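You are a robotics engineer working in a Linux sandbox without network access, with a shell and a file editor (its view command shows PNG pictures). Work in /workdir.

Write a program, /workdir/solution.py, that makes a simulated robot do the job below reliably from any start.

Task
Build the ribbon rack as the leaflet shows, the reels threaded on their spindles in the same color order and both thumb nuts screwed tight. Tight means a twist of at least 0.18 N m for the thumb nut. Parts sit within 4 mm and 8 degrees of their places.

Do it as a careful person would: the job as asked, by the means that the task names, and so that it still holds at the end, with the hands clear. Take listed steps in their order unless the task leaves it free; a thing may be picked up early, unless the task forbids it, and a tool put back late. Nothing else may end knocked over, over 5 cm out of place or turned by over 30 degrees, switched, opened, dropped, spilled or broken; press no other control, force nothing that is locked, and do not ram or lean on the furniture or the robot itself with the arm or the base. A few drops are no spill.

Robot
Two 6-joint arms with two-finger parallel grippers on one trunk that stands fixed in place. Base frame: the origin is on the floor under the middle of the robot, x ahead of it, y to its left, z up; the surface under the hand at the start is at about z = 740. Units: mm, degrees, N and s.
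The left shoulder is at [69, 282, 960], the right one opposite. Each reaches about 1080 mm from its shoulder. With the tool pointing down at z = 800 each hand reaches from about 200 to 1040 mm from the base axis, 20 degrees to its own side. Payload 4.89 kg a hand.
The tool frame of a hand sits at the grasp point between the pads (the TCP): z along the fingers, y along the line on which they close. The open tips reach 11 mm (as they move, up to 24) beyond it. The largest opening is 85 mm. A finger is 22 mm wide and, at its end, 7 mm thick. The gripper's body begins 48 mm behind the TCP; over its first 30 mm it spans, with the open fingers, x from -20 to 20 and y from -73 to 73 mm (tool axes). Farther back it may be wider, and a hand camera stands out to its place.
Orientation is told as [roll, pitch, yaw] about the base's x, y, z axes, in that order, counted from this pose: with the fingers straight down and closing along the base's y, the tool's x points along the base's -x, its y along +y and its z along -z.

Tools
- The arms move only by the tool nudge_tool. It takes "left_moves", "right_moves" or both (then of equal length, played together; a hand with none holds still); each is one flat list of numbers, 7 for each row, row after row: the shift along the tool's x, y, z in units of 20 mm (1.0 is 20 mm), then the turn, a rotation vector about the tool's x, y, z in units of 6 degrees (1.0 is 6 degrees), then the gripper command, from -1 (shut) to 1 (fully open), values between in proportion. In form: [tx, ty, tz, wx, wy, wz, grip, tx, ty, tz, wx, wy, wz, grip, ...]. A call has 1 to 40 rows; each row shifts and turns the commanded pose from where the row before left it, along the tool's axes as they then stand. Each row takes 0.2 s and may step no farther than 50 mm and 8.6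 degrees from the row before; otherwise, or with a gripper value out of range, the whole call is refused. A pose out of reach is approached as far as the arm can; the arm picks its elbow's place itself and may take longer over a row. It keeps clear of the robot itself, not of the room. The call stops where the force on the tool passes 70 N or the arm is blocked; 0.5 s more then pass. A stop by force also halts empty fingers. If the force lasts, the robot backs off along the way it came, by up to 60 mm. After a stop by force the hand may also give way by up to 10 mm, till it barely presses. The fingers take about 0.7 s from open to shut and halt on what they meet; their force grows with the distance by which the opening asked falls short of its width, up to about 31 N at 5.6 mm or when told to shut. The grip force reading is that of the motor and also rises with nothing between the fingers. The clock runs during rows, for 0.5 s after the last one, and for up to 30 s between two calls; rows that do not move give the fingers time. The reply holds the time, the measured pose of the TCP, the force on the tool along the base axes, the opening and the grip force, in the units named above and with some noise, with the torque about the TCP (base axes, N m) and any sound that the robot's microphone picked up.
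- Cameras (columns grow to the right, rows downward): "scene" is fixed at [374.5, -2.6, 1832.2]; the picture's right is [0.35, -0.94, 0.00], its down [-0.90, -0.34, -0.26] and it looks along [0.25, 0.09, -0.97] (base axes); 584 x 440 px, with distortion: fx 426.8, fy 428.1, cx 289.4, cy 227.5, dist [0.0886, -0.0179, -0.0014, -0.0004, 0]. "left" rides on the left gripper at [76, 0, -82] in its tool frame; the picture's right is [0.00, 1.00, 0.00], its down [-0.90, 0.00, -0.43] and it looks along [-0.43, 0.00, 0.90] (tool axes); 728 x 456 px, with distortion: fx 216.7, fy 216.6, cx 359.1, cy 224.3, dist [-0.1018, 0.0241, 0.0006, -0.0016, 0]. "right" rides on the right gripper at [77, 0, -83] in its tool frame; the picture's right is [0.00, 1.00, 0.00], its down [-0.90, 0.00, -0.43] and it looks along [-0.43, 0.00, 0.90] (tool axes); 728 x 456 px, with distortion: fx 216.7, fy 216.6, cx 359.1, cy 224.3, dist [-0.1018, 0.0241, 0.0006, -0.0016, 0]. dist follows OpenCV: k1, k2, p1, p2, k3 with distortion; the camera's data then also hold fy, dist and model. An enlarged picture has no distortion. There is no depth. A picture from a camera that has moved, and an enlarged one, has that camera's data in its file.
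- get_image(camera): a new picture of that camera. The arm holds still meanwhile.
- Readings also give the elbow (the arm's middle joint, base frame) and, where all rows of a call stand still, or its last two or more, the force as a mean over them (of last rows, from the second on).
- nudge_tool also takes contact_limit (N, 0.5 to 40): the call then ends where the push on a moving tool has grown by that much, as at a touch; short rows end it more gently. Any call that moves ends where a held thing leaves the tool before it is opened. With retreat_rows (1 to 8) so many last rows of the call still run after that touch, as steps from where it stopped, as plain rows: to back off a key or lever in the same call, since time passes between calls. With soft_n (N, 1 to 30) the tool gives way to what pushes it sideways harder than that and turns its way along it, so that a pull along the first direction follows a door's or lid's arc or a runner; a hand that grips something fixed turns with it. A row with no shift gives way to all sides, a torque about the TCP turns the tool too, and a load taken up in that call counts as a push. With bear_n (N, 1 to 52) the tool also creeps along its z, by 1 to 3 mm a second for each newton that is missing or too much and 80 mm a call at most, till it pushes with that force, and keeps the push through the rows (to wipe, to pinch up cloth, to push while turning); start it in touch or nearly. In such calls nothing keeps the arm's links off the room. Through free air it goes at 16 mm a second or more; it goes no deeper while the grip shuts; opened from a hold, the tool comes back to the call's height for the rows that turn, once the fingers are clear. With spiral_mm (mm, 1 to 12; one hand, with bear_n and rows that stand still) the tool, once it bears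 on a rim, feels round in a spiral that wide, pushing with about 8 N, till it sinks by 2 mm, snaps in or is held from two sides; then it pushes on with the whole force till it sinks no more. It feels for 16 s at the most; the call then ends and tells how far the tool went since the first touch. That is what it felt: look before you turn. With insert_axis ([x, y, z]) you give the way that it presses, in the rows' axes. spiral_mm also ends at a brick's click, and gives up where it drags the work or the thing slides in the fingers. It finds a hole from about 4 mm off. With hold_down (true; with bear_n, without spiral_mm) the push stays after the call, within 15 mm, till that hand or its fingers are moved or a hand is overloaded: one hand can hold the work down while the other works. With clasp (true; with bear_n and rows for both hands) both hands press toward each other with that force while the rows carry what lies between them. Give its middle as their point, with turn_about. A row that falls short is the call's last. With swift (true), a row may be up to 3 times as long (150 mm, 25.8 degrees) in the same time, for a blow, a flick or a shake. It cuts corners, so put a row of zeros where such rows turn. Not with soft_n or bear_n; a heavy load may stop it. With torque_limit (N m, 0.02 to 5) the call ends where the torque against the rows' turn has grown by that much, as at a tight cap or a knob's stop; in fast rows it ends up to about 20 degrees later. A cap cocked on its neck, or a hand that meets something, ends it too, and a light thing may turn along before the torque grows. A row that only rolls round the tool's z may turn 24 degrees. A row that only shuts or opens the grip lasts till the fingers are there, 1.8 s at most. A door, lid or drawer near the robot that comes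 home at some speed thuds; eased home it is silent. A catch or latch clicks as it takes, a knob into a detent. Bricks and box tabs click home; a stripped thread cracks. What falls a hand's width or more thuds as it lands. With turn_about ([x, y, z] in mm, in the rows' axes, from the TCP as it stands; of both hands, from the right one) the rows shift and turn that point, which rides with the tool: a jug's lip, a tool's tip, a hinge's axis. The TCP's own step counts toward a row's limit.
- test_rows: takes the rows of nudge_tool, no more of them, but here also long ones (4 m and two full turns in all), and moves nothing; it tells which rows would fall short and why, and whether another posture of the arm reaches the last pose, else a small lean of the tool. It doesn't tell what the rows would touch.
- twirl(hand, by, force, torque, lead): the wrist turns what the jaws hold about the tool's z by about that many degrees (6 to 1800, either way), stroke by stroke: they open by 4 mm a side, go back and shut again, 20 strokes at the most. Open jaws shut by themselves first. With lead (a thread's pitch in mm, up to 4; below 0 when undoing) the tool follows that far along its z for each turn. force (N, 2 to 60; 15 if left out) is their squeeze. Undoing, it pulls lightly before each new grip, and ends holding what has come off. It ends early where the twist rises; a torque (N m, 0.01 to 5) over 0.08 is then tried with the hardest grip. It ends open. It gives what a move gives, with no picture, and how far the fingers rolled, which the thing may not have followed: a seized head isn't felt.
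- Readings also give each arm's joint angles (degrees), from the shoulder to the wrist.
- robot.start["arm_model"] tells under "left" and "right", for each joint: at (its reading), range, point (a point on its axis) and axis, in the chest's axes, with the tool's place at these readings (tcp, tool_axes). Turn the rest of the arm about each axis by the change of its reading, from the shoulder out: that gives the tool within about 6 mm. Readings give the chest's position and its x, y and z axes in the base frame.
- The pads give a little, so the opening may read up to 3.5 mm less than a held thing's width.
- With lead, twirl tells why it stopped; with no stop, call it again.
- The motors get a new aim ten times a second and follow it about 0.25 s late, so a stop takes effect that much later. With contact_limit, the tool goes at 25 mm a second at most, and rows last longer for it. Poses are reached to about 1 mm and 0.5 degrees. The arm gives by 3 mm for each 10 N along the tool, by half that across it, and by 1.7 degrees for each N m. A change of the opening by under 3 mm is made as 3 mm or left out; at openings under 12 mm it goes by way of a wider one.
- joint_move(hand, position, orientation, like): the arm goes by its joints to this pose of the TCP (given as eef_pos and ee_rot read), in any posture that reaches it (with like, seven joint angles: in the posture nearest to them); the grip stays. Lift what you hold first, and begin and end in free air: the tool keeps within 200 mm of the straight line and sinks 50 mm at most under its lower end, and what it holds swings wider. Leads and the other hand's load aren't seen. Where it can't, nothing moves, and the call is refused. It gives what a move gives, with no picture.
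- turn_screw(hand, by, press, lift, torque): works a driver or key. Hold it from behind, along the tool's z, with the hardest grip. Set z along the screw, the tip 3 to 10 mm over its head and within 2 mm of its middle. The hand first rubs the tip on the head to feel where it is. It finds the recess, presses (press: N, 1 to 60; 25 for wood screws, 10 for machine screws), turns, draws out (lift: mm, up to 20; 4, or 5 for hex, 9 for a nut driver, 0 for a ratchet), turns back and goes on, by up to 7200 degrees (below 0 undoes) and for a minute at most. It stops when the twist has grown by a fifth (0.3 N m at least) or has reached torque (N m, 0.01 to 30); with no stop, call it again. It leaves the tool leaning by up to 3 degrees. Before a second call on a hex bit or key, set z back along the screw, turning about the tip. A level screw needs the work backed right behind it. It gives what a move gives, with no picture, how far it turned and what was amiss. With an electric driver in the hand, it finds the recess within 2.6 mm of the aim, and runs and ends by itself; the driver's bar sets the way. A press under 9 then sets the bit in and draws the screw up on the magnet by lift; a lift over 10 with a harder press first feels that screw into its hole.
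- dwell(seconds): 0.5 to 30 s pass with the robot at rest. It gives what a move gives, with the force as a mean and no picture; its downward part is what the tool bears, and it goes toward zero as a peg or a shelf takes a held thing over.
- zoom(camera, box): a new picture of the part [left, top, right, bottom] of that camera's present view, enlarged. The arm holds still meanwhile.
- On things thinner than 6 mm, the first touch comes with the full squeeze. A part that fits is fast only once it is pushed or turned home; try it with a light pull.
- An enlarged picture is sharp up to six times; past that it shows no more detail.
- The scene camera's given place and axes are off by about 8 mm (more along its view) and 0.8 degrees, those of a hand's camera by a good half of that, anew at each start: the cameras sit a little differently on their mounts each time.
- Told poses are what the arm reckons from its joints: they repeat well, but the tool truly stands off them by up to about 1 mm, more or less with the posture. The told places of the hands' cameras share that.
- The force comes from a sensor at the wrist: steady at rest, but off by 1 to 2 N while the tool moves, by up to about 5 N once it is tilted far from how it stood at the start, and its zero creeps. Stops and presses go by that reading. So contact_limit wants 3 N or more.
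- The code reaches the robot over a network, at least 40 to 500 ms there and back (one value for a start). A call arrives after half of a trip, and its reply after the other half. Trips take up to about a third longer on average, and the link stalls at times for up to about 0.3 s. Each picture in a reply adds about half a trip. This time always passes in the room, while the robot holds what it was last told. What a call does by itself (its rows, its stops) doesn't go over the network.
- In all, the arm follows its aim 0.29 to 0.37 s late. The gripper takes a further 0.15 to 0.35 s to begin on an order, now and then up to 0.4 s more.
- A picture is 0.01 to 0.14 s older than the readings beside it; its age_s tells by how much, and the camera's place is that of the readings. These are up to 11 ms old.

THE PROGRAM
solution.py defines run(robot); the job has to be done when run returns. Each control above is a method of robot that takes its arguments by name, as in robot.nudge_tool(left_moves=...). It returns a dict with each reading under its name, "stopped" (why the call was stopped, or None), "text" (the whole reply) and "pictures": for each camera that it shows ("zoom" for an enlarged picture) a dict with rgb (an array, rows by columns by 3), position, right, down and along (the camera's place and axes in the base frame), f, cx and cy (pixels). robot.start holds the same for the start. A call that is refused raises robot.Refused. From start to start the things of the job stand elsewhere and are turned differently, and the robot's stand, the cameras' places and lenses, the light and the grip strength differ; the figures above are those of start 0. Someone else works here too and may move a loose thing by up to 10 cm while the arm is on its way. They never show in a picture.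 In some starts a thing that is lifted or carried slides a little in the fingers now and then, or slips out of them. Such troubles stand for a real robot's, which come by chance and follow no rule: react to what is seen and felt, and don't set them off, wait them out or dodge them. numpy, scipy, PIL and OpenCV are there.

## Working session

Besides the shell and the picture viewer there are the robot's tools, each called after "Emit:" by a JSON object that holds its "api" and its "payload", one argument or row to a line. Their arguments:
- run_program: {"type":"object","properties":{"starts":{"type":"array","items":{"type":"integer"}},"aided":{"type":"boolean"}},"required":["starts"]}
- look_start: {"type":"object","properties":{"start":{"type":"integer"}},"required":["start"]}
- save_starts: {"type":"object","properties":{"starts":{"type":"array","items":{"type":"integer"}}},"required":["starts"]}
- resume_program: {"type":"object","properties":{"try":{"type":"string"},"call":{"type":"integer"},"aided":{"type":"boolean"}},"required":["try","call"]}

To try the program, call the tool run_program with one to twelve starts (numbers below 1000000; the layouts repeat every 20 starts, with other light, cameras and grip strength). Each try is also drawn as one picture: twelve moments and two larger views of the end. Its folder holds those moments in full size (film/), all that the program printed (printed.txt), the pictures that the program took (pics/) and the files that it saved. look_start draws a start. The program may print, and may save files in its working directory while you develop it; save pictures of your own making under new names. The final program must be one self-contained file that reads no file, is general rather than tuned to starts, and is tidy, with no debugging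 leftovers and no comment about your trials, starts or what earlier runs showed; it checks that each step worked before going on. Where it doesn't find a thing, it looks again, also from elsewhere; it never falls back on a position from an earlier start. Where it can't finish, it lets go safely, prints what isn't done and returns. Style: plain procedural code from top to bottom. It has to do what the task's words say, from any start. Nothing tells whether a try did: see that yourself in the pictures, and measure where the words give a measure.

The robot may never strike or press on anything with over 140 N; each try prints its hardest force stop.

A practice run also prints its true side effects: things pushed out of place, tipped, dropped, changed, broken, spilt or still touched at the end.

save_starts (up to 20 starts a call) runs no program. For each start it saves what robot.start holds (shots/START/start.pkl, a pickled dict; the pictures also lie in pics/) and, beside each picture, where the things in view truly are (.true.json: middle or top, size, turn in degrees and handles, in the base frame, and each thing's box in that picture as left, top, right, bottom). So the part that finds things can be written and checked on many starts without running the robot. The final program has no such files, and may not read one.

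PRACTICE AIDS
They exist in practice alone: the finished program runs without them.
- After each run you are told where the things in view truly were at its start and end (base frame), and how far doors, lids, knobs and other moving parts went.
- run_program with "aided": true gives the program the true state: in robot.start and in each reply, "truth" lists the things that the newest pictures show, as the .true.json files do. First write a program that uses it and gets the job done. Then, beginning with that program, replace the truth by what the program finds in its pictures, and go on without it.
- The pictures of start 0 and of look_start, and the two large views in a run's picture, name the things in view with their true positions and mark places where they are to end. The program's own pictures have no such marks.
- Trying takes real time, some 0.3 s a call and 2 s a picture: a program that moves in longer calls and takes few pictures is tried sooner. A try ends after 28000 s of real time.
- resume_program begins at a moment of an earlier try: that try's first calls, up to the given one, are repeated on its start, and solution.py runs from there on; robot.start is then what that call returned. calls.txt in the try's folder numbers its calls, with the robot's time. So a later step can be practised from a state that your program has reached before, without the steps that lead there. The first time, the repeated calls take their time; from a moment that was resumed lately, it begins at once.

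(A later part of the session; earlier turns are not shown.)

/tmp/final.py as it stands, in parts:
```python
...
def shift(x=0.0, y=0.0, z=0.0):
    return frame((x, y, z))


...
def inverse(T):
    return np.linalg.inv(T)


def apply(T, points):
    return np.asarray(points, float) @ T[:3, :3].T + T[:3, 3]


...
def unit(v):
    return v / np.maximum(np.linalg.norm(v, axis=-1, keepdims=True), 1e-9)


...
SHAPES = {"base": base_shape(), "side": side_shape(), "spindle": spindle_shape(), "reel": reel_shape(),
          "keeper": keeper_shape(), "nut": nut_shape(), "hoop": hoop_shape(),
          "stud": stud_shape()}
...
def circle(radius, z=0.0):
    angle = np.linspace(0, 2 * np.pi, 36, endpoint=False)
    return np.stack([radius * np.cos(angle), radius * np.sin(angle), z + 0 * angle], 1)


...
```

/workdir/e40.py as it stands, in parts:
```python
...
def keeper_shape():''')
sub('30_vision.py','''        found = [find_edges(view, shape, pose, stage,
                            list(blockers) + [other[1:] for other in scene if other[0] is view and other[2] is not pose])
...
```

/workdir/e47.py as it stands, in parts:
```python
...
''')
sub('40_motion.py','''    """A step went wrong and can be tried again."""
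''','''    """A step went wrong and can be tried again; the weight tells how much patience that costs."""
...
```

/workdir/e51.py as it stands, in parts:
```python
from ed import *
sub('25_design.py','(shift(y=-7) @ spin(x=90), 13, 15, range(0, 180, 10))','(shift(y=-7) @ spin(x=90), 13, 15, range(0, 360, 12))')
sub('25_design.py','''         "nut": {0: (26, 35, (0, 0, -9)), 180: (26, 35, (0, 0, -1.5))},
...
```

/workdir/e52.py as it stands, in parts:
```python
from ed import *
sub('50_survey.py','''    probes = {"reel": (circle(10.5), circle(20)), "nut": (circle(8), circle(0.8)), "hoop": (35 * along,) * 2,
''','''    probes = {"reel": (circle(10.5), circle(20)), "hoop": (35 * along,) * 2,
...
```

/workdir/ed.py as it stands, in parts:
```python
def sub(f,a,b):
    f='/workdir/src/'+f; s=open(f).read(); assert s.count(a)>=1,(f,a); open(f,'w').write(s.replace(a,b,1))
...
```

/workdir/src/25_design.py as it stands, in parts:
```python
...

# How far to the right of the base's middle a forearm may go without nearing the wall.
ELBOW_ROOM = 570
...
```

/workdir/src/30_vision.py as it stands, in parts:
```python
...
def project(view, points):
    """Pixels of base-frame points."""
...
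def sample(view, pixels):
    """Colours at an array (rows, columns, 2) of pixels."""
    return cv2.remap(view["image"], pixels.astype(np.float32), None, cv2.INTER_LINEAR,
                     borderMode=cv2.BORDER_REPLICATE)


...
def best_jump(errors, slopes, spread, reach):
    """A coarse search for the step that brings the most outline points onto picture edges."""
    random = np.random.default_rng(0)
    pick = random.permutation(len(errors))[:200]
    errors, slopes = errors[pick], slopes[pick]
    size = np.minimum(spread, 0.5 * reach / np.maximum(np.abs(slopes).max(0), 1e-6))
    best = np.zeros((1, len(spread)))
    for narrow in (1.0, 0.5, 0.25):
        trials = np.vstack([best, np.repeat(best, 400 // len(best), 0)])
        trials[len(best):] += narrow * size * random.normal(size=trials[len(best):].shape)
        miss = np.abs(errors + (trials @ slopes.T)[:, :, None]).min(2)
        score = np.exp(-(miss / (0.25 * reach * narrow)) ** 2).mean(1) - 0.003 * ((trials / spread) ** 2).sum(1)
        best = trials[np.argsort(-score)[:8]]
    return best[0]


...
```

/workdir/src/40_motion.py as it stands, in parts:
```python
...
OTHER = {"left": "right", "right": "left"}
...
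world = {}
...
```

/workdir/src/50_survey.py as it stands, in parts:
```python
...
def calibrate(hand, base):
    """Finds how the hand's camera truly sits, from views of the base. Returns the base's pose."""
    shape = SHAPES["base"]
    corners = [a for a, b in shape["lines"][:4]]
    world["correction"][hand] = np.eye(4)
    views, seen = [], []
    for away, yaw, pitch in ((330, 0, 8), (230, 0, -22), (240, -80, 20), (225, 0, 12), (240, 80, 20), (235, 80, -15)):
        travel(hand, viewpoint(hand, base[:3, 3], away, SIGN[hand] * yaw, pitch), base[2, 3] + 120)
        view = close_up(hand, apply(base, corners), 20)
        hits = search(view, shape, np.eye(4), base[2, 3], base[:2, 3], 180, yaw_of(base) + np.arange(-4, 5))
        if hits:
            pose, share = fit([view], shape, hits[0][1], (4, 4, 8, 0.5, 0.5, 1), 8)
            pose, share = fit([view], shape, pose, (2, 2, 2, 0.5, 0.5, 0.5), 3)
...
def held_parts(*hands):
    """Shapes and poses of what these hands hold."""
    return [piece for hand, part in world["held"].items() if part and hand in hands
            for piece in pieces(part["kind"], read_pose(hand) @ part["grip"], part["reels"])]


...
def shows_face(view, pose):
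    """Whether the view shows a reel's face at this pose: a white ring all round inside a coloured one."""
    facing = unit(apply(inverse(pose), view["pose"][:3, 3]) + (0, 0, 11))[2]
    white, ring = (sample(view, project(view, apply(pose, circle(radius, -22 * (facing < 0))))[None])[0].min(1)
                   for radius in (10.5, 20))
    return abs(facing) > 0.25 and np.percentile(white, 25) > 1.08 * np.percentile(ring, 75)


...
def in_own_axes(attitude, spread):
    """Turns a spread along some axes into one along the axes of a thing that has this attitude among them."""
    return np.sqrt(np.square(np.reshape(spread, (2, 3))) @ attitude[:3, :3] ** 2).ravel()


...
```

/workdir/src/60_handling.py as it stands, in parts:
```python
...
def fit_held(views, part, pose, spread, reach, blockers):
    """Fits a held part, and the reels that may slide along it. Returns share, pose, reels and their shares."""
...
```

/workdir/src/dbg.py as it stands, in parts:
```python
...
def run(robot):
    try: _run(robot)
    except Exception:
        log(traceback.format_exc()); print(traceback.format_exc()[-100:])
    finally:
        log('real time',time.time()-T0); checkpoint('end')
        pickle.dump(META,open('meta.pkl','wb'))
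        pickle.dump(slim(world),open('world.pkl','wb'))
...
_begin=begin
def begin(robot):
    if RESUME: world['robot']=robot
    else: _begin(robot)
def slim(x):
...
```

```bash
cd /workdir; cat src/60_handling.py
```

```text
# ---------------------------------------------------------------- picking and placing

def grip_pose(kind, roll, yaw, pitch, end=1):
    """The tool's pose in the frame of a part that it grips."""
    width, _, (x, y, z) = GRIPS[kind][roll]
    return frame((end * x, y, z), (roll, 0, 0)) @ hand_pose((0, 0, 0), yaw, pitch) @ shift(z=-tip_depth(width))


def gets_to(hand, places, grip):
    """Whether the hand can bring a part in this grip to one of the places, if there are any."""
    return not places or any(reachable(hand, place @ grip, shift(z=50) @ place @ grip) for place in places)


def spare_grips(kind, roll):
    """Grips (cost, pose) anywhere along a part and at any lean, good enough to move it to a free spot."""
    width, _, (_, y, z) = GRIPS[kind][roll]
    yaws = (0, 180) if kind in SPARE_SPOTS else range(0, 360, 30)
    leans = min(24, 500 / (width + 8)) * np.linspace(-1, 1, 5)
    grips = []
    for x, yaw, pitch, lean in product(SPARE_SPOTS.get(kind, [0]), yaws, (-20, 0, 20), leans):
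        tips = hand_pose((0, 0, (width / 2 + 10) * np.radians(abs(lean))), yaw, pitch) @ spin(x=lean)
        grips.append(((abs(x) + abs(pitch) + 2 * abs(lean)) / 20,
                      frame((x, y, z), (roll, 0, 0)) @ tips @ shift(z=-tip_depth(width))))
    return grips


def fingertips(pose, opening):
    return apply(pose, [(0, side * (opening / 2 + 4), tip_depth(opening)) for side in (-1, 1)])


def choose_grip(hand, thing, grips, opening):
    """Of the grips (cost, pose in the thing's frame) a handy one or None, and the room that the fingers have in it."""
    options, gripper = [(np.inf, None, -np.inf)], gripper_points(opening)
    for cost, grip in grips:
        pose = thing["pose"] @ grip
        if reachable(hand, pose, shift(z=60) @ pose):
            points, tips = apply(pose, gripper), fingertips(pose, opening)
            blocked = sum(np.linalg.norm(tips - tip, axis=1).min() < 12 for tip in world["blocked"])
            room = min(room_at(points, thing), 8) - 3 * blocked
            sunk = world["mat"] + 1 - points[:, 2].min()
            if sunk > 0:
                cost += 8 * over_mat(thing["views"][0], points[points[:, 2] < world["mat"] + 4]) + max(sunk - 8, 0)
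            cost += wrist_roll(hand, pose) / 60 + 6 * abs(pose[2, 1]) - room - 2 * min(room, 0)
            options.append((cost, grip, room))
    return min(options, key=lambda option: option[0])[1:]


def grasp(hand, thing, roll, grip, leeway=0.0):
    """Shuts the fingers on a thing and checks that they hold it; a round thing gets its x along the pads."""
    width, opening, _ = GRIPS[thing["kind"]][roll]
    set_opening(hand, 0)
    if not max(width - 4.5 - leeway, 1.5) < read_gap(hand) < width + 2.5 + leeway:
        set_opening(hand, opening)
        raise Setback(f"the fingers missed the {thing['kind']}")
    if not SHAPES[thing["kind"]]["free"][5]:
        grip = spin(z=-yaw_of(grip @ spin(y=180))) @ grip
    world["held"][hand] = dict(thing, roll=roll, grip=inverse(grip), gap=read_gap(hand), setbacks=0)


def pick(hand, thing, grips, roll=0):
    """Takes a thing that has been examined, and lifts it; one that is hemmed in is only moved to a free spot."""
    kind, shape = thing["kind"], SHAPES[thing["kind"]]
    width, opening, spot = GRIPS[kind][roll]
    thing["score"] -= 0.1
    grip, room = choose_grip(hand, thing, grips, opening)
    hemmed_in = room < -3 and not in_holder(thing) and not on_rim(thing)
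    if hemmed_in:
        grip, _ = choose_grip(hand, thing, spare_grips(kind, roll), opening)
    if grip is None:
        raise Setback(f"the {kind} is out of the {hand} hand's reach")
    up = (thing["pose"] @ spin(x=roll))[:3, 2]
    hull = apply(thing["pose"], hull_points(shape))
    depth = (hull @ up).max() - apply(thing["pose"], spot) @ up
    world["opening"][hand] = min(opening + 20 * (room > 3), 85)
    travel(hand, frame((depth + 24) * up) @ thing["pose"] @ grip, world["mat"] + 135)
    near = close_up(hand, hull, 6)
    blockers = rack_parts() + world["holders"] + pieces(kind, thing["pose"], thing["reels"])[1:]
    pose, _ = fit(thing["views"] + [near], shape, thing["pose"], thing["spread"], 4, blockers)
    if fit([near], shape, pose, (0.7, 0.7, 0.3, 0, 0, 0), 2, blockers)[1] < 0.5:
        raise Setback(f"the {kind} is no longer where it was")
    floor = np.clip(apply(pose, hull_points(shape))[:, 2].min(), world["mat"] - 8, world["mat"])
    sunk = floor + 0.8 - apply(pose @ grip, gripper_points(width))[:, 2].min()
    grip = inverse(pose) @ shift(z=max(sunk, 0)) @ pose @ grip
    goal = world["aim"][hand] @ inverse(near["tool"]) @ pose @ grip
    world["opening"][hand] = opening
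    move(hand, frame((depth + 8) * up) @ goal)
    short = feel(hand, goal, 6)
    if short > max(0.3 * depth, 2.5):
        world["blocked"] += list(fingertips(goal, opening))
        raise Setback(f"the fingers met something on the way to the {kind}")
    if short:
        move(hand, shift(z=1.2) @ world["aim"][hand])
    grasp(hand, dict(thing, pose=pose), roll, inverse(pose) @ read_pose(hand), 8 * hemmed_in)
    forget(thing)
    world.update(blocked=[], tried=[], fallen=[])
    if in_holder(thing):
        world["holders"].append((HOLDERS[kind], pose))
    move(hand, shift(z=30) @ world["aim"][hand], step=12)
    if hemmed_in:
        put_down(hand)
        raise Setback(f"the {kind} was hemmed in")


def fit_held(views, part, pose, spread, reach, blockers):
    """Fits a held part, and the reels that may slide along it. Returns share, pose, reels and their shares."""
    free = np.flatnonzero(SHAPES[part["kind"]]["free"])

    def unpack(q):
        six = np.zeros(6)
        six[free] = q[:len(free)]
        reels = {colour: x + slid for (colour, x), slid in zip(part["reels"].items(), q[len(free):])}
        return pose @ frame(six[:3], six[3:]), reels

    q, hits = solve(lambda q: [(view, *piece) for view in views for piece in pieces(part["kind"], *unpack(q))],
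                    [*spread[free]] + [1.5] * len(part["reels"]), reach, blockers)
    count = 1 + len(part["reels"])
    shares = {colour: np.concatenate(hits[k::count] + [[0.6]]).mean() for k, colour in enumerate(part["reels"], 1)}
    return (np.concatenate(hits).mean(), *unpack(q), shares)


def measure_held(hand, both=False):
    """Finds how the held part sits in the fingers now, with one camera or both. Returns the part's pose."""
    part = world["held"][hand]
    hull = np.vstack([apply(pose, hull_points(shape)) for shape, pose in held_parts(hand)])
    views = [close_up(camera, hull, 8) for camera in (hand, OTHER[hand])[:1 + both]]
    tool, depth = views[0]["tool"], -GRIPS[part["kind"]][0][2][2]
    trials = [(0, 2, 0.15, 0), (0, 4, 1, 0.04), (0, 9, 3, 0.06)] + [(slid, 6, 2, 0.08) for slid in range(9, depth, 7)]
    best = (0.55, None)
    for slid, reach, loose, doubt in trials[both:]:
        if best[0] < 0.88 - doubt:
            play = (2.5 * loose, 1, 2.5 * loose, 3 if part["kind"] == "hoop" else 0.7, 3 * loose, 1)
            share, *result = fit_held(views, part, tool @ shift(z=slid) @ part["grip"], in_own_axes(part["grip"], play),
                                      reach, views[0]["blockers"] + held_parts(OTHER[hand]))
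            best = max(best, (share - doubt, (loose, *result)), key=lambda trial: trial[0])
    if not best[1]:
        raise Setback(f"the {part['kind']} cannot be made out in the fingers")
    loose, pose, _, part["seen"] = best[1]
    if part["kind"] == "reel":
        part["misfit"] = ribbon_misfit(views, pose)
    if loose >= 1:
        part["grip"] = inverse(tool) @ pose
    return pose


def line_up(hand, target, tolerance, both=False):
    """Brings the held part to the target pose, by what the cameras show. Returns the pose that it has then."""
    part = world["held"][hand]
    hull = hull_points(SHAPES[part["kind"]])
    move(hand, target @ inverse(part["grip"]), step=20, turn=7)
    for attempt in range(4):
        pose = measure_held(hand, both)
        error = apply(target, hull) - apply(pose, hull)
        if attempt == 3 or np.all(np.abs(error) < tolerance):
            return pose
        goal = target @ inverse(pose) @ world["aim"][hand]
        move(hand, shift(z=3) @ goal, goal, step=10)


def lower(hand, pose, seat, limit=5.0):
    """Lowers the held part from its pose till it rests. Returns how far over the seat it came to rest."""
    start = read_pose(hand)[2, 3]
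    drop = pose[2, 3] - seat[2, 3]
    feel(hand, shift(z=-drop - 2.5) @ world["aim"][hand], limit, 1.3)
    return drop - (start - read_pose(hand)[2, 3])


def let_go(hand, rise=45.0):
    """Opens the fingers round the held part and draws them straight back."""
    part, world["held"][hand] = world["held"][hand], None
    set_opening(hand, GRIPS[part["kind"]][part["roll"]][1])
    move(hand, world["aim"][hand] @ shift(z=-rise), step=15)


def feel_round(hand, width):
    """Bears on the rim that the held part has caught on and feels round for the way in. Returns how far it sank."""
    start = read_pose(hand)
    play(hand, [world["aim"][hand]] * 2, bear_n=4, spiral_mm=width, insert_axis=(-start[2, :3]).tolist())
    return start[2, 3] - read_pose(hand)[2, 3]


def insert(hand, seat, hover, tolerance=(0.7, 0.6, 1.5)):
    """Lowers the held part into its seat from so high above it, and feels round for the way in where it catches."""
    for width in (2, 3):
        high = lower(hand, line_up(hand, shift(z=hover) @ seat, tolerance), seat)
        if high >= 4:
            high -= feel_round(hand, width)
        if high < 4:
            return
        move(hand, shift(z=hover - high + 2) @ world["aim"][hand], step=10)
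    raise Setback(f"the {world['held'][hand]['kind']} does not go home")


def carry(hand, target):
    """Carries the held part over the rack to above the target."""
    part = world["held"][hand]
    hang = read_pose(hand)[2, 3] - min(apply(pose, hull_points(shape))[:, 2].min() for shape, pose in held_parts(hand))
    make_room(hand, target[:3, 3])
    travel(hand, target @ inverse(part["grip"]), world["mat"] + 112 + max(hang, 25), step=30)


def facing(hand, place, turns):
    """Of a place's equal attitudes (turns), the one that suits the hand with the part as it is held."""
    grip = inverse(world["held"][hand]["grip"])
    options = [place @ turn for turn in turns if gets_to(hand, [place @ turn], grip)]
    if not options:
        raise Setback(f"the {hand} hand does not reach the place")
    return min(options, key=lambda pose: wrist_roll(hand, pose @ grip))


def gauge(hand):
    """Measures the held part with both cameras, the other hand's looking at its flank."""
    other = OTHER[hand]
    pose = facing(hand, frame(world["base"][:3, 3] + (-120, 0, 135)), EITHER_WAY)
    carry(hand, pose)
    travel(other, viewpoint(other, pose[:3, 3], 290, 0, 8, 8, (-50 * SIGN[other], 0, 0)), world["mat"] + 200, step=30)
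    measure_held(hand, both=True)
    park(other)


def put_down(hand):
    """Lays the held part on a free spot of the mat; one that stood on its rim is tilted, so that it settles flat."""
    part = world["held"][hand]
    spots = [world["base"][:3, 3] + (x, SIGN[hand] * y, -22) for x in range(-130, 40, 20) for y in range(190, 380, 20)]
    spot = max(spots, key=lambda spot: min(room_at(spot[None] + (0, 0, 10), None), 95))
    attitude = hand_pose((0, 0, 0), 0, 40) @ part["grip"] if on_rim(part) else spin(x=-part["roll"])
    rest = facing(hand, frame(spot), [turn @ attitude for turn in ANY_WAY])
    hull = np.vstack([apply(pose, hull_points(shape)) for shape, pose in pieces(part["kind"], rest, part["reels"])])
    rest = shift(z=world["mat"] - hull[:, 2].min()) @ rest
    carry(hand, shift(z=110) @ rest)
    feel(hand, shift(z=-12) @ rest @ inverse(part["grip"]), 5)
    let_go(hand)
    world["things"].append(dict(part, pose=rest, views=[], score=1.0))
    world["offered"].clear()


def lay_flat(hand, thing):
    """Takes a reel or a nut that stands on its rim across that rim, and lays it down, its top up if it can."""
    pose = thing["pose"]
    thing["pose"] = pose @ spin(z=np.degrees(np.arctan2(-pose[2, 0], pose[2, 1])))
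    grips = [((pitch + abs(lean)) / 10, spin(z=lean) @ grip_pose(thing["kind"], -90, yaw, pitch))
             for yaw in (90, 270) for pitch in (-25, -12, 0) for lean in range(-24, 25, 12)]
    pick(hand, thing, [(cost + 4 * (thing["kind"] == "nut" and grip[2, 0] < 0), grip) for cost, grip in grips], -90)
    put_down(hand)
```

```bash
cd /workdir; cat src/70_steps.py src/90_run.py
```

```text
# ---------------------------------------------------------------- the leaflet's steps

def ways_of(kind):
    return ANY_WAY if kind == "nut" else EITHER_WAY


def grips_for(hand, kind, roll, places, yaws):
    """Grips (cost, pose) on a part that let the hand bring it to its place, the upright ones at the least cost."""
    pitches = (0,) if kind == "nut" and not roll else (0, -8, 8, -16, 16, -24, 24)
    grips = [(abs(pitch) / 3, grip_pose(kind, roll, yaw, pitch, end))
             for yaw in yaws for pitch in pitches for end in ((1, -1) if roll else (1,))]
    return [(cost, grip) for cost, grip in grips if roll or gets_to(hand, places, grip)]


def passing_place(giver, grips):
    """A pose of the giver's part at which the other hand can take it, and that hand's grip."""
    taker, part, options = OTHER[giver], world["held"][giver], []
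    for ahead, yaw, (cost, grip) in product((-120, -190), range(0, 360, 15), grips):
        pose = frame(world["base"][:3, 3] + (ahead, 0, 185), (0, 0, yaw)) @ spin(x=-part["roll"] / 2)
        tools = {giver: pose @ inverse(part["grip"]), taker: pose @ grip}
        if all(reachable(hand, tool) and SIGN[hand] * tool[1, 2] < -0.45 for hand, tool in tools.items()):
            cost += sum(wrist_roll(hand, tool) / 60 + 4 * SIGN[hand] * tool[1, 2] - 3 * min(tool[2, 0], 0)
                        for hand, tool in tools.items())
            options.append((cost - ahead / 100, pose, grip))
    for _, pose, grip in sorted(options, key=lambda option: option[0])[:40]:
        if (can_follow(giver, *route(giver, pose @ inverse(part["grip"]), world["mat"] + 160))
                and can_follow(taker, *route(taker, pose @ grip @ shift(z=-95), world["mat"] + 200), pose @ grip)):
            return pose, grip
    raise Setback(f"the {part['kind']} cannot be passed to the {taker} hand")


def hand_over(giver, places):
    """Passes a part that is held by its flank or its underside to the other hand, which grips it by its top."""
    taker, part = OTHER[giver], world["held"][giver]
    kind = part["kind"]
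    yaws = (90, 270) if kind == "nut" else (0, 180)
    if SIGN[giver] * world["aim"][giver][1, 3] < 150:
        park(giver)
    park(taker)
    pose, grip = passing_place(giver, grips_for(taker, kind, 0, places, yaws) or grips_for(taker, kind, 0, [], yaws))
    carry(giver, pose)
    world["opening"][taker] = GRIPS[kind][0][1] + 8
    travel(taker, pose @ grip @ shift(z=-85), world["mat"] + 200, step=30)
    goal = line_up(giver, pose, 4, both=True) @ grip
    world["way out"][taker] = goal @ shift(z=-75)
    move(taker, goal @ shift(z=-60), step=15)
    if feel(taker, goal, 6) > 3:
        raise Setback(f"the {taker} hand does not get round the {kind}")
    grasp(taker, part, 0, grip)
    del world["way out"][taker]
    let_go(giver, 90)
    park(giver)
    return taker


def handiest(point, place):
    """The hand on the point's side, unless it has to stretch farther to bring a thing from there to the place."""
    poses = [hand_pose(spot + (0, 0, 60)) for spot in (point, place[:3, 3])]
    return min(HANDS, key=lambda hand: max(700, *(stretch(hand, pose) for pose in poses)) - SIGN[hand] * point[1] / 20)


def fetch(kind, place):
    """Has a hand hold such a part by its top, in a way that lets it reach the place. Returns the hand."""
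    places = [world["base"] @ place @ turn for turn in ways_of(kind)]
    hand = next((hand for hand in HANDS if world["held"][hand]), None)
    if not hand:
        hand, thing = locate(kind, None, lambda point: handiest(point, places[0]))
        if thing["pose"][2, 1] < -0.7:
            thing["pose"] = thing["pose"] @ spin(z=180)
        roll = max(GRIPS[kind], key=lambda roll: (thing["pose"] @ spin(x=roll))[2, 2])
        yaws = range(0, 360, 15) if kind == "nut" else (0, 180)
        pick(hand, thing, grips_for(hand, kind, roll, places, yaws) or grips_for(hand, kind, roll, [], yaws), roll)
    if world["held"][hand]["roll"]:
        return hand_over(hand, places)
    if kind == "hoop" or world["held"][hand]["setbacks"]:
        gauge(hand)
    return hand


def sight_part(hand, kind, place, spread, reels, blockers):
    """Looks from two sides at a part that should be at this place in the rack. Returns it as a thing."""
    pose = world["base"] @ place
    part = {"kind": kind, "reels": reels, "views": [], "spread": np.array(spread)}
    hull = np.vstack([apply(where, hull_points(shape)) for shape, where in pieces(kind, pose, reels)])
    outward = np.sign(place[1, 3]) if abs(place[1, 3]) > 20 else 0
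    for pitch, across in ((5, 50 * outward), (-20, -25 * outward)):
        point = pose[:3, 3] + across * world["base"][:3, 1]
        look = viewpoint(hand, point, 175, yaw_of(world["base"]), pitch, 0 if world["held"][hand] else 8)
        travel(hand, look, world["mat"] + 145, step=30)
        part["views"].append(close_up(hand, hull, 8))
    fits = [(doubt, fit_held(part["views"], part, shift(z=rise) @ pose, loose * part["spread"], 3 * loose,
                             blockers + held_parts(hand)))
            for rise, loose, doubt in ((0, 1, 0), (4, 1, 0.04), (0, 2.5, 0.08))]
    _, (share, pose, reels, _) = max(fits, key=lambda trial: trial[1][0] - trial[0])
    return dict(part, pose=pose, reels=reels, score=share, misfit=None)


def remeasure(hand, side, kind):
    """The pose in the base's frame that a side has now, as the side itself or its stud shows it."""
    _, place, _ = world["built"][f"{side} side"]
    blockers = [(shape, pose) for shape, pose in rack_parts() if shape is not SHAPES["side"]]
    part = sight_part(hand, kind, place, (1, 0.6, 0.2, 0.5, 0.1, 0.4), {}, blockers)
    if part["score"] < 0.45:
        raise Setback(f"the {side} side is not seen in its place")
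    return inverse(world["base"]) @ part["pose"]


def sits(part, place):
    """Whether a part is at this place in the rack, well within what the task allows."""
    seat = world["base"] @ place
    return (np.linalg.norm(middle_of(part) - middle_of(dict(part, pose=seat))) < 3.2
            and np.linalg.norm(turn_of(inverse(seat) @ part["pose"])) < 6)


def sign_off(hand, name, kind, place, reels, least=0.6):
    """Checks that a part just put in sits in its place, and notes it as built; if not, takes it up again."""
    part = sight_part(hand, kind, place, (1.2, 0.8, 1.5, 1.5, 1.2, 0.7), reels, rack_parts())
    # An outline that is found well below the place is that of the part underneath.
    if part["score"] < least or (part["pose"] - world["base"] @ place)[2, 3] < -3:
        world["things"].append(dict(part, views=[], score=1.0))
        raise Setback(f"the {name} is not seen in its place")
    if not sits(part, place):
        find_base(hand)
    if not sits(part, place):
        pick(hand, part, grips_for(hand, kind, 0, [], (0, 180)))
        raise Setback(f"the {name} does not sit in its place")
    world["built"][name] = (kind, place, part["reels"])


def landed(name):
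    """Whether a part that left the fingers over its place sits there, though that try failed."""
    hand, *part = world["offered"].pop(name, [None])
    if not hand or world["held"][hand]:
        return False
    find_base(hand)
    sign_off(hand, name, *part, least=0.76)
    return True


def fit_bar(name, kind, place, hover):
    """Puts a side, a keeper strip or the hoop in its place."""
    if landed(name):
        return
    hand = fetch(kind, place)
    world["offered"][name] = (hand, kind, place, {})
    find_base(hand)
    if kind == "side":
        measure_held(hand)
    if kind == "keeper":
        place = remeasure(hand, name.split()[0], "side") @ KEEPER_PLACE
    seat = facing(hand, world["base"] @ place, EITHER_WAY)
    carry(hand, shift(z=hover + 12) @ seat)
    insert(hand, seat, hover)
    let_go(hand, 60)
    sign_off(hand, name, kind, place, {})


def fit_side(side):
    fit_bar(f"{side} side", "side", SIDE_PLACES[side], 22)


def fit_keeper(side):
    fit_bar(f"{side} keeper", "keeper", SIDE_PLACES[side] @ KEEPER_PLACE, 23)


def fit_hoop():
    fit_bar("hoop", "hoop", HOOP_PLACE, 27)


def push_reel_on(goals, outer):
    """Pushes the reel in the right hand over the spindle's tip, along it and, if it is the outer one, home."""
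    try:
        if feel("right", goals[0], 6, 2) or feel("right", goals[1], 7, 4) > 1.5:
            raise Setback("the reel does not go onto the spindle")
        if outer and feel("right", goals[2], 4, 1.3) > 5.5:
            raise Setback("the reel does not go home")
    except Setback:
        if world["held"]["right"]:
            raise


def threading_place(grip):
    """Where to hold the spindle for a reel in this grip, and the right hand's pose to look at it from."""
    pitch = np.degrees(np.arcsin(-inverse(grip)[0, 2]))
    for yaw in (60, 80, 100, 45):
        station = frame(world["base"][:3, 3] + (-110, 50, 173 - 4 * pitch), (0, 0, yaw))
        poses = [station @ OUTWARD @ shift(*spot) @ inverse(grip)
                 for spot in ((50 - 1.5 * pitch, -85, 155), (0, 0, 135), (0, 0, 40))]
        if can_follow("right", *poses):
            return station, poses[0]
    raise Setback("the right hand cannot bring the reel to the spindle")


def thread_reel(colour, end, outer):
    """Threads a reel onto this end (1 or -1) of the spindle in the left hand."""
    spindle = world["held"]["left"]
    if not world["held"]["right"]:
        _, thing = locate("reel", colour, lambda point: "right")
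        pick("right", thing, [((15 - pitch) / 8, grip_pose("reel", 0, yaw, pitch))
                              for yaw in range(0, 360, 15) for pitch in (15, 7, 0, -10)])
    reel = world["held"]["right"]
    station, lookout = threading_place(reel["grip"])
    level = station @ spin(z=0 if end < 0 else 180)
    travel("right", lookout, world["mat"] + 130, step=35)
    axis = line_up("left", level, 3, both=True) @ inverse(level) @ station @ OUTWARD
    move("right", axis @ shift(z=125) @ inverse(reel["grip"]), step=20)
    now = measure_held("right")
    if reel["misfit"] and min(reel["misfit"], key=reel["misfit"].get) != colour:
        move("right", lookout, step=25)
        put_down("right")
        raise Setback(f"the reel in the hand is not {colour}")
    bias = world["aim"]["right"] @ reel["grip"] @ inverse(now)
    clear, near, *goals = [bias @ axis @ shift(z=z) @ inverse(reel["grip"])
                           for z in (125, 113, 95, 63 if outer else 43, 55)]
    world["way out"]["right"] = clear
    move("right", near, step=10)
    push_reel_on(goals, outer)
    world["held"]["right"] = None
    spindle["reels"] = {name: x if x * end < 0 else end * 25 for name, x in spindle["reels"].items()}
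    spindle["reels"][colour] = end * (47 if outer else 32)
    set_opening("right", 72)
    move("right", clear, lookout, step=25)
    del world["way out"]["right"]
    measure_held("left", both=True)
    move("right", hand_pose(lookout[:3, 3] + (0, -60, 0)))
    if spindle["seen"][colour] < 0.6:
        del spindle["reels"][colour]
        raise Setback(f"the {colour} reel did not stay on the spindle")


def fit_spindle(row):
    """Takes a spindle by its collar in the left hand, threads its four reels and lays it in the sides' slots."""
    name = f"{row} spindle"
    left_outer, left_inner, right_inner, right_outer = COLOUR_ORDER[row]
    if landed(name):
        return
    if not world["held"]["left"]:
        _, thing = locate("spindle", None, lambda point: "left")
        pick("left", thing, [(0, grip_pose("spindle", 0, yaw, 0)) for yaw in (0, 180)])
        carry("left", facing("left", frame(world["base"][:3, 3] + (-110, 250, 113)), EITHER_WAY))
    for colour, end, outer in ((left_inner, 1, False), (left_outer, 1, True),
                               (right_inner, -1, False), (right_outer, -1, True)):
        if colour not in threaded():
            thread_reel(colour, end, outer)
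    spindle = world["held"]["left"]
    world["offered"][name] = ("left", "spindle", SPINDLE_PLACES[row], spindle["reels"])
    find_base("left", 90)
    place = world["base"] @ SPINDLE_PLACES[row]
    seat = next((place @ spin(x=lean) for lean in range(0, -40, -4)
                 if gets_to("left", [shift(z=12) @ place @ spin(x=lean)], inverse(spindle["grip"]))), place)
    carry("left", shift(z=62) @ seat)
    insert("left", seat, 54, (0.7, 0.9, 2.5))
    let_go("left", 70)
    sign_off("left", name, "spindle", SPINDLE_PLACES[row], spindle["reels"])


def roll_nut(hand, centre, roll):
    """Turns the held nut about its centre, bearing lightly on it, till the wrist has this roll."""
    turn = roll - arm_state(hand, world["aim"][hand])[3]
    yaws = 8 * np.sign(turn) * np.arange(abs(turn) // 8 + 1)
    play(hand, [about(centre, (0, 0, yaw)) @ world["aim"][hand] for yaw in yaws], bear_n=3)


def start_nut(side):
    """Sets a thumb nut on the side's stud, turns it back till it sinks onto it, and on till its thread has taken."""
    hand = fetch("nut", SIDE_PLACES[side] @ NUT_PLACE)
    find_base(hand)
    place = frame((remeasure(hand, side, "stud") @ NUT_PLACE)[:3, 3])
    seat = facing(hand, world["base"] @ place, ANY_WAY)
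    carry(hand, shift(z=26) @ seat)
    world["started"][side] = (hand, place)
    pose = line_up(hand, shift(z=15) @ seat, (0.7, 0.7, 1.5))
    start = read_pose(hand)
    if lower(hand, pose, shift(z=6) @ seat, 3) > 2.5:
        feel_round(hand, 2.5)
    centre = (pose + read_pose(hand) - start)[:3, 3]
    roll_nut(hand, centre, 135)
    # The nut may creep in the pads as it turns, so the camera tells how far it has sunk.
    if (measure_held(hand) - seat)[2, 3] > 8.5:
        raise Setback("the nut does not sink onto the stud")
    world["held"][hand] = None
    roll_nut(hand, centre, -135)
    set_opening(hand, 35)


def sight_nut(side):
    """Checks that there is a nut on the side's stud. Returns how far over its seat it is."""
    hand, place = world["started"][side]
    nut = sight_part(hand, "nut", place, (1.5, 1.5, 1.2, 1.5, 1.5, 0), {}, rack_parts())
    if nut["score"] < 0.72:
        del world["started"][side]
        raise Setback(f"the {side} nut is not on the stud")
    x, y, height = (inverse(world["base"]) @ nut["pose"] - place)[:3, 3]
    world["started"][side] = (hand, shift(x, y) @ place)
    return height


def fit_nut(side):
    """Screws a thumb nut down on the side's keeper strip, till the wrist feels it tight."""
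    if side in world["started"] and not any(world["held"].values()):
        sight_nut(side)
    else:
        start_nut(side)
    hand, place = world["started"][side]
    spot = apply(world["base"] @ place @ grip_pose("nut", 0, 0, 0), (0, 0, -3))
    if np.linalg.norm(world["aim"][hand][:3, 3] - spot) > 15:
        around = hand_pose(spot, arm_state(hand, hand_pose(spot))[0])
        world["opening"][hand] = 38
        travel(hand, shift(z=25) @ around, world["mat"] + 145)
        feel(hand, around, 6)
    for _ in range(5):
        aim = world["aim"][hand]
        move(hand, hand_pose((*aim[:2, 3], spot[2]), yaw_of(aim @ spin(y=180))))
        report = command("twirl", hand=hand, by=1800, torque=TIGHTENING, lead=1.0)["text"]
        world["aim"][hand], world["opening"][hand] = read_pose(hand), max(read_gap(hand), 38)
        if "stopped" in report:
            break
    set_opening(hand, world["opening"][hand])
    move(hand, shift(z=45) @ world["aim"][hand], step=15)
    if sight_nut(side) > 3 or "torque asked for" not in report:
        raise Setback(f"the {side} nut is not tight")
    world["built"][f"{side} nut"] = ("nut", place, {})


def prepare():
    """Finds the base, calibrates both cameras on it and surveys the table."""
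    base = spot_base()
    world["fence"] = base[1, 3] - ELBOW_ROOM
    for hand in ("right", "left"):
        park(OTHER[hand])
        world["base"] = base = calibrate(hand, base)
        world["mat"] = base[2, 3] - 22
        colour = colour_at(take_picture(hand), base, np.vstack([circle(r, -22)[8:29] for r in (125, 137, 150)]))
        world["mat colour"][hand] = np.log(colour + 5)
        for spot in FIRST_SPOTS[hand]:
            survey(hand, spot, STANCES, as_delivered=True)


# ---------------------------------------------------------------- the job

def back_off():
    """Takes both hands up, clear of the things."""
    for hand in ("right", "left"):
        if not world["held"][hand]:
            set_opening(hand, max(world["opening"][hand], 35))
        if hand in world["way out"]:
            move(hand, world["way out"].pop(hand), step=10)
        if world["aim"][hand][2, 3] < world["mat"] + 130:
            move(hand, at_height(hand, world["aim"][hand], world["mat"] + 135), step=15)


def persist(step, *arguments):
    """Does a step, and again after each setback while there is headway. Returns the last setback if it fails."""
    failures = []
    while True:
        try:
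            if failures:
                back_off()
            for hand, part in world["held"].items():
                if part and (on_rim(part) or part["setbacks"] == 2 and part["kind"] != "spindle"):
                    put_down(hand)
            return step(*arguments)
        except Setback as setback:
            for part in filter(None, world["held"].values()):
                part["setbacks"] += 1
            failures += [len(threaded())] * setback.weight
            if failures.count(failures[-1]) > PATIENCE:
                return setback


def clear_away():
    """Lays down what the hands still hold, and takes them away from the rack."""
    for hand in ("right", "left"):
        if world["held"][hand]:
            put_down(hand)
        park(hand)


def run(robot):
    begin(robot)
    world.update({"mat": 748.0, "mat colour": {}, "things": [], "holders": [], "built": {}, "offered": {},
                  "started": {}, "blocked": [], "tried": [], "fallen": [], "way out": {},
                  "held": {hand: None for hand in HANDS}})
    steps = [("finding the kit", prepare),
             ("the right side", fit_side, "right"), ("the left side", fit_side, "left"),
             ("the back spindle", fit_spindle, "back"), ("the front spindle", fit_spindle, "front"),
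             ("the right keeper strip", fit_keeper, "right"), ("the left keeper strip", fit_keeper, "left"),
             ("the right thumb nut", fit_nut, "right"), ("the left thumb nut", fit_nut, "left"),
             ("the guide hoop", fit_hoop)]
    for done, (_, *step) in enumerate(steps):
        setback = persist(*step)
        if setback:
            print(f"Stopped, as {setback}. Not done: {', '.join(name for name, *_ in steps[done:])}.")
            persist(back_off)
            break
    else:
        print("The ribbon rack is built.")
    persist(clear_away)
```

```bash
cd /workdir; cp -r src src_bak_1225_0025; cat ed.py; python3 - <<'EOF'
from ed import sub
sub('30_vision.py','''    pick = random.permutation(len(errors))[:200]
    errors, slopes = errors[pick], slopes[pick]''','''    some = random.permutation(len(errors))[:200]
    errors, slopes = errors[some], slopes[some]''')
sub('50_survey.py','''    facing = unit(apply(inverse(pose), view["pose"][:3, 3]) + (0, 0, 11))[2]
    white, ring = (sample(view, project(view, apply(pose, circle(radius, -22 * (facing < 0))))[None])[0].min(1)
                   for radius in (10.5, 20))
    return abs(facing) > 0.25 and''','''    cosine = unit(apply(inverse(pose), view["pose"][:3, 3]) + (0, 0, 11))[2]
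    white, ring = (sample(view, project(view, apply(pose, circle(radius, -22 * (cosine < 0))))[None])[0].min(1)
                   for radius in (10.5, 20))
    return abs(cosine) > 0.25 and''')
sub('60_handling.py','''            play = (2.5 * loose, 1, 2.5 * loose, 3 if part["kind"] == "hoop" else 0.7, 3 * loose, 1)
            share, *result = fit_held(views, part, tool @ shift(z=slid) @ part["grip"], in_own_axes(part["grip"], play),
                                      reach, views[0]["blockers"] + held_parts(OTHER[hand]))''','''            give = (2.5 * loose, 1, 2.5 * loose, 3 if part["kind"] == "hoop" else 0.7, 3 * loose, 1)
            share, *result = fit_held(views, part, tool @ shift(z=slid) @ part["grip"], in_own_axes(part["grip"], give),
                                      reach, views[0]["blockers"] + held_parts(OTHER[hand]))''')
sub('50_survey.py','''    shape = SHAPES["base"]
    corners = [a for a, b in shape["lines"][:4]]
    world["correction"]''','''    shape = SHAPES["base"]
    corners = [corner for corner, _ in shape["lines"][:4]]
    world["correction"]''')
sub('50_survey.py','''    corners = [a for a, b in shape["lines"][:4]]
    for attempt in range(3):''','''    corners = [corner for corner, _ in shape["lines"][:4]]
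    for _ in range(3):''')
sub('40_motion.py','''def begin(robot):
    world.clear()''','''def begin(robot):
    """Notes what the start tells about the arms and their cameras."""
    world.clear()''')
sub('90_run.py','''def run(robot):
    begin(robot)
    world.update({"mat": 748.0, "mat colour": {}, "things": [], "holders": [], "built": {}, "offered": {},''','''def run(robot):
    """Does the leaflet's steps in their order; where one cannot be done, it lets go and tells what is left."""
    begin(robot)
    world.update({"mat": MAT_HEIGHT, "mat colour": {}, "things": [], "holders": [], "built": {}, "offered": {},''')
sub('25_design.py','''# How far to the right of the base's middle''','''# The rough height of the mat on the table; it is measured once the base is found.
MAT_HEIGHT = 748.0

# How far to the right of the base's middle''')
EOF
cat src/dbg.py | head -140; ./build.sh "MAXSET=14;LIMIT=850"; cat sm.sh
```

```text
def sub(f,a,b):
    f='/workdir/src/'+f; s=open(f).read(); assert s.count(a)>=1,(f,a); open(f,'w').write(s.replace(a,b,1))
def cut(f,a,b,new):
    """replace from marker a up to (not incl.) marker b"""
    f='/workdir/src/'+f; s=open(f).read(); i=s.index(a); j=s.index(b,i+1) if b else len(s); open(f,'w').write(s[:i]+new+s[j:])

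# ======== debug wrappers (development only)
import pickle, sys, time, traceback
np.set_printoptions(precision=2,suppress=True,linewidth=200)
LOG=open('log.txt','w'); META=[]; NC=[0]; T0=time.time()
def log(*a):
    print(f"[{NC[0]} {world.get('reading',{}).get('t',0):.0f}s]",*a,file=LOG); LOG.flush()
def P6(T): return np.r_[T[:3,3],turn_of(T)]
_command=command
def command(name,**k):
    NC[0]+=1
    if NC[0]>LIMIT or NS[0]>MAXSET: raise RuntimeError('dev limit')
    r=_command(name,**k)
    if name not in('zoom','get_image','dwell'):
        extra=[l for l in r['text'].split('\n') if not l.startswith(('t:','left_','right_','chest','left joints','right joints'))]
        h=k.get('hand') or ('left' if 'left_moves' in k else 'right')
        opts={a:b for a,b in k.items() if not a.endswith('_moves')}
        if (extra or r.get('stopped') or opts) and h+'_eef_pos' in r: log('  call',name,h,opts,r[h+'_eef_pos'],'F',r[h+'_ft_force'],'M',r[h+'_moment'],'gap',r[h+'_finger_gap'],'|',' / '.join(extra).replace('the force on the tool changed by as much as was asked','touch').replace('; the commanded pose is now the measured one','')[:400])
    return r
_make_view=make_view
def make_view(hand,picture):
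    v=_make_view(hand,picture); v['n']=NC[0]
    META.append(('view',NC[0],{k:x for k,x in v.items() if k not in('image','blockers')},read_gap(hand)))
    return v
_fit=fit
def fit(views,shape,pose,*a,**k):
    P,s=_fit(views,shape,pose,*a,**k)
    name=[n for n,x in SHAPES.items() if x is shape]
    META.append(('fit',[v['n'] for v in views],name[0] if name else shape,pose,P,s,a))
    return P,s
_run=run
def run(robot):
    try: _run(robot)
    except Exception:
        log(traceback.format_exc()); print(traceback.format_exc()[-100:])
    finally:
        log('real time',time.time()-T0); checkpoint('end')
        pickle.dump(META,open('meta.pkl','wb'))
        pickle.dump(slim(world),open('world.pkl','wb'))
LIMIT=1200; MAXSET=12; NS=[0]; RESUME=None; STOP=None; SKIP=(); CK=[-1]
_begin=begin
def begin(robot):
    if RESUME: world['robot']=robot
    else: _begin(robot)
def slim(x):
    if isinstance(x,dict): return {k:(v[:,:,:0] if k=='image' else slim(v)) for k,v in x.items() if k not in('robot','pictures')}
    if isinstance(x,list): return [slim(v) for v in x]
    return x
def checkpoint(name):
    w=slim(world); w['NC']=NC[0]; w['things']=[dict(t,views=[]) for t in w['things']]
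    pickle.dump(w,open(f'ck{name}.pkl','wb'))
_persist=persist
def persist(step,*a):
    CK[0]+=1; k=CK[0]
    if step.__name__ in('back_off','clear_away'): return _persist(step,*a)
    if RESUME and k==0:
        w=pickle.load(open(f'/workdir/{RESUME[0]}/ck{RESUME[1]}.pkl','rb')); NC[0]=w.pop('NC'); world.update(w)
        for t in world['things']: t.setdefault('views',[]); t.setdefault('reels',{})
        for n,(a,b,c) in world['built'].items():
            if a=='side': b[2,3]=54
        world.setdefault('fence',world['base'][1,3]-ELBOW_ROOM); world.setdefault('offered',{}); world.update(blocked=[],tried=[],fallen=[])
        if len(RESUME)>2:
            world['reading']=world['robot'].start; world['aim']={h:read_pose(h) for h in HANDS}; world['opening']={h:85. for h in HANDS}; NC[0]=RESUME[2]
            for k_,x,y in RESUME[3:]: world['things'].append({'kind':k_,'pose':frame((x,y,760)),'views':[],'score':1.0,'reels':{},'misfit':None})
    if (RESUME and k<RESUME[1]) or k in SKIP or (STOP and k>=STOP): return None
    log('=== step',k,step.__name__,a); checkpoint(k)
    return _persist(step,*a)
_Setback=Setback
class Setback(_Setback):
    def __init__(s,m,weight=1): log('SETBACK',m); NS[0]+=1+7*('was found' in m); super().__init__(m,weight)
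def wrap(name,fmt):
    f=globals()[name]
    def g(*a,**k):
        r=f(*a,**k); log(name,*fmt(r,*a)); return r
    g.__name__=name; globals()[name]=g
_lag=lag
def lag(hand):
    r=_lag(hand)
    if r>2.5 and world.get('lagn')!=NC[0]: world['lagn']=NC[0]; log('LAG',hand,round(r,1),P6(world['aim'][hand]@spin(y=180)),P6(read_pose(hand)@spin(y=180)))
    return r
_fit_held=fit_held
def fit_held(views,part,pose,*a):
    r=_fit_held(views,part,pose,*a)
    META.append(('fit',[v['n'] for v in views],part['kind'],pose,r[1],r[0],a[:2],r[2]))
    return r
def lastshare(): return round(float([m for m in META if m[0]=='fit'][-1][5]),2)
def th(t): return f"{t['kind']}{'/'+min(t['misfit'],key=t['misfit'].get) if t.get('misfit') else ''}@{t['pose'][0,3]:.0f},{t['pose'][1,3]:.0f},{t['pose'][2,3]:.0f} t{np.degrees(np.arccos(min(1,t['pose'][2,2]))):.0f} {t['score']:.2f}"
wrap('calibrate',lambda r,h,b:(h,P6(world['correction'][h]),P6(r)))
wrap('prepare',lambda r:([th(t) for t in world['things']]))
wrap('examine',lambda r,h,t:(h,th(t),'->',r and (th(r),round(float(r['share']),2),*terr(t['kind'],r['pose']),*[round(float(x),2) for x in sorted((r['misfit'] or {}).values())[:2]])))
wrap('survey',lambda r,h,s,k,*a:(h,s,[th(t) for t in world['things'] if t['kind'] in k] if len(k)==1 else ''))
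wrap('passing_place',lambda r,*a:(P6(r[0]),P6(r[1]))); wrap('choose_grip',lambda r,h,t,g,o:(len(g),r[0] is not None and P6(r[0]@spin(y=180)),'room',round(r[1],1))); wrap('landed',lambda r,n:(n,r)); wrap('lay_flat',lambda r,h,t:(h,)); wrap('feel_round',lambda r,*a:(round(r,1),)); wrap('hand_over',lambda r,*a:(r,)); wrap('put_down',lambda r,h:(h,))
wrap('pick',lambda r,h,t,*a:(h,th(t),P6(t['pose']),'gap',read_gap(h),'share',lastshare()))
wrap('measure_held',lambda r,h,*a:(h,world['held'][h]['kind'],P6(spin(y=180)@inverse(read_pose(h))@r),lastshare(),*terr(world['held'][h]['kind'],r),*[f"{c[:3]}{x:.1f}" for c,x in world['held'][h]['seen'].items()]))
wrap('line_up',lambda r,h,t,*a:(h,'err',r[:3,3]-t[:3,3],turn_of(r@inverse(t))))
wrap('lower',lambda r,*a:('high',round(r,2)))
wrap('find_base',lambda r,*a:(P6(world['base']),lastshare()))
wrap('sight_part',lambda r,h,k,pl,*a:(k,P6(inverse(pl)@inverse(world['base'])@r['pose']),round(float(r['score']),2),*terr(k,r['pose']),*[f'{x:.1f}' for x in r['reels'].values()]))

TRUTH={}; NAMES={'base':'rack base','side':'slotted side','spindle':'spindle','reel':'ribbon reel','keeper':'keeper strip','nut':'thumb nut','hoop':'guide hoop'}
MID={'base':(0,0,-11),'side':(0,0,-26.5),'spindle':(0,0,0),'reel':(0,0,-11),'keeper':(0,0,-7.75),'nut':(0,0,-7),'hoop':(0,0,-23.5)}
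_command2=command
def command(name,**k):
    r=_command2(name,**k)
    if r.get('truth') is not None and r.get('pictures'): TRUTH['now']=r['truth']; META.append(('truth',NC[0],r['truth']))
    return r
def terr(kind,pose):
    t=TRUTH.get('now') or []
    if kind=='stud': return ()
    if isinstance(t,dict): t=t.get('things') or [x for v in t.values() for x in (v['things'] if isinstance(v,dict) else v)]
    c=[apply(pose,MID[kind])-x['centre'] for x in t if x['name']==NAMES[kind]]
    return ('TE',str(min(c,key=np.linalg.norm).round(1))) if c else ()

DROP={}; DR={}; SEED=0
_play=play; _rows_for=rows_for
def rows_for(hand,poses):
    r=_rows_for(hand,poses)
    if DR.pop('now',None):
        x=r[hand+'_moves']; g=min(1,(read_gap(hand)+14)/42.5-1)
        for k in range(max(0,len(poses)-3),len(poses)): x[7*k+6]=g
    return r
def play(hand,poses,**o):
    part=world['held'][hand]
    if DROP and part and not o and len(poses)>3 and part['kind'] in DROP:
        rng=DR.setdefault('rng',np.random.default_rng(int(abs(world['base'][0,3])*1000)+SEED))
        p,lo,hi=DROP[part['kind']]; key=(part['kind'],CK[0],len(threaded()) if part['kind']=='reel' else 0)
        if key not in DR: DR[key]=rng.integers(lo,hi) if rng.random()<p else 1e9
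        k=DR[key]; DR[key]-=len(poses)
        if k<len(poses):
            DR[key]=1e9; k=int(min(max(k,0)+4,40)); DR['now']=1; log('FORCED DROP',part['kind'],list(part['reels']))
            gap,part['gap']=part['gap'],0; _play(hand,poses[:k]); part['gap']=gap
            log('  dropped at',read_pose(hand)[:3,3]-world['base'][:3,3]); _play(hand,[world['aim'][hand]]); _play(hand,[world['aim'][hand]]*3)
    return _play(hand,poses,**o)
#!/bin/bash
# sm.sh n: short summary of the last n runs
for d in $(ls -d /workdir/runs/* | tail -${1:-1}); do echo "## $d $(grep -c 'LAG' $d/log.txt) lags $(grep 'real time' $d/log.txt)"; python3 /workdir/sm.py $d; done
```

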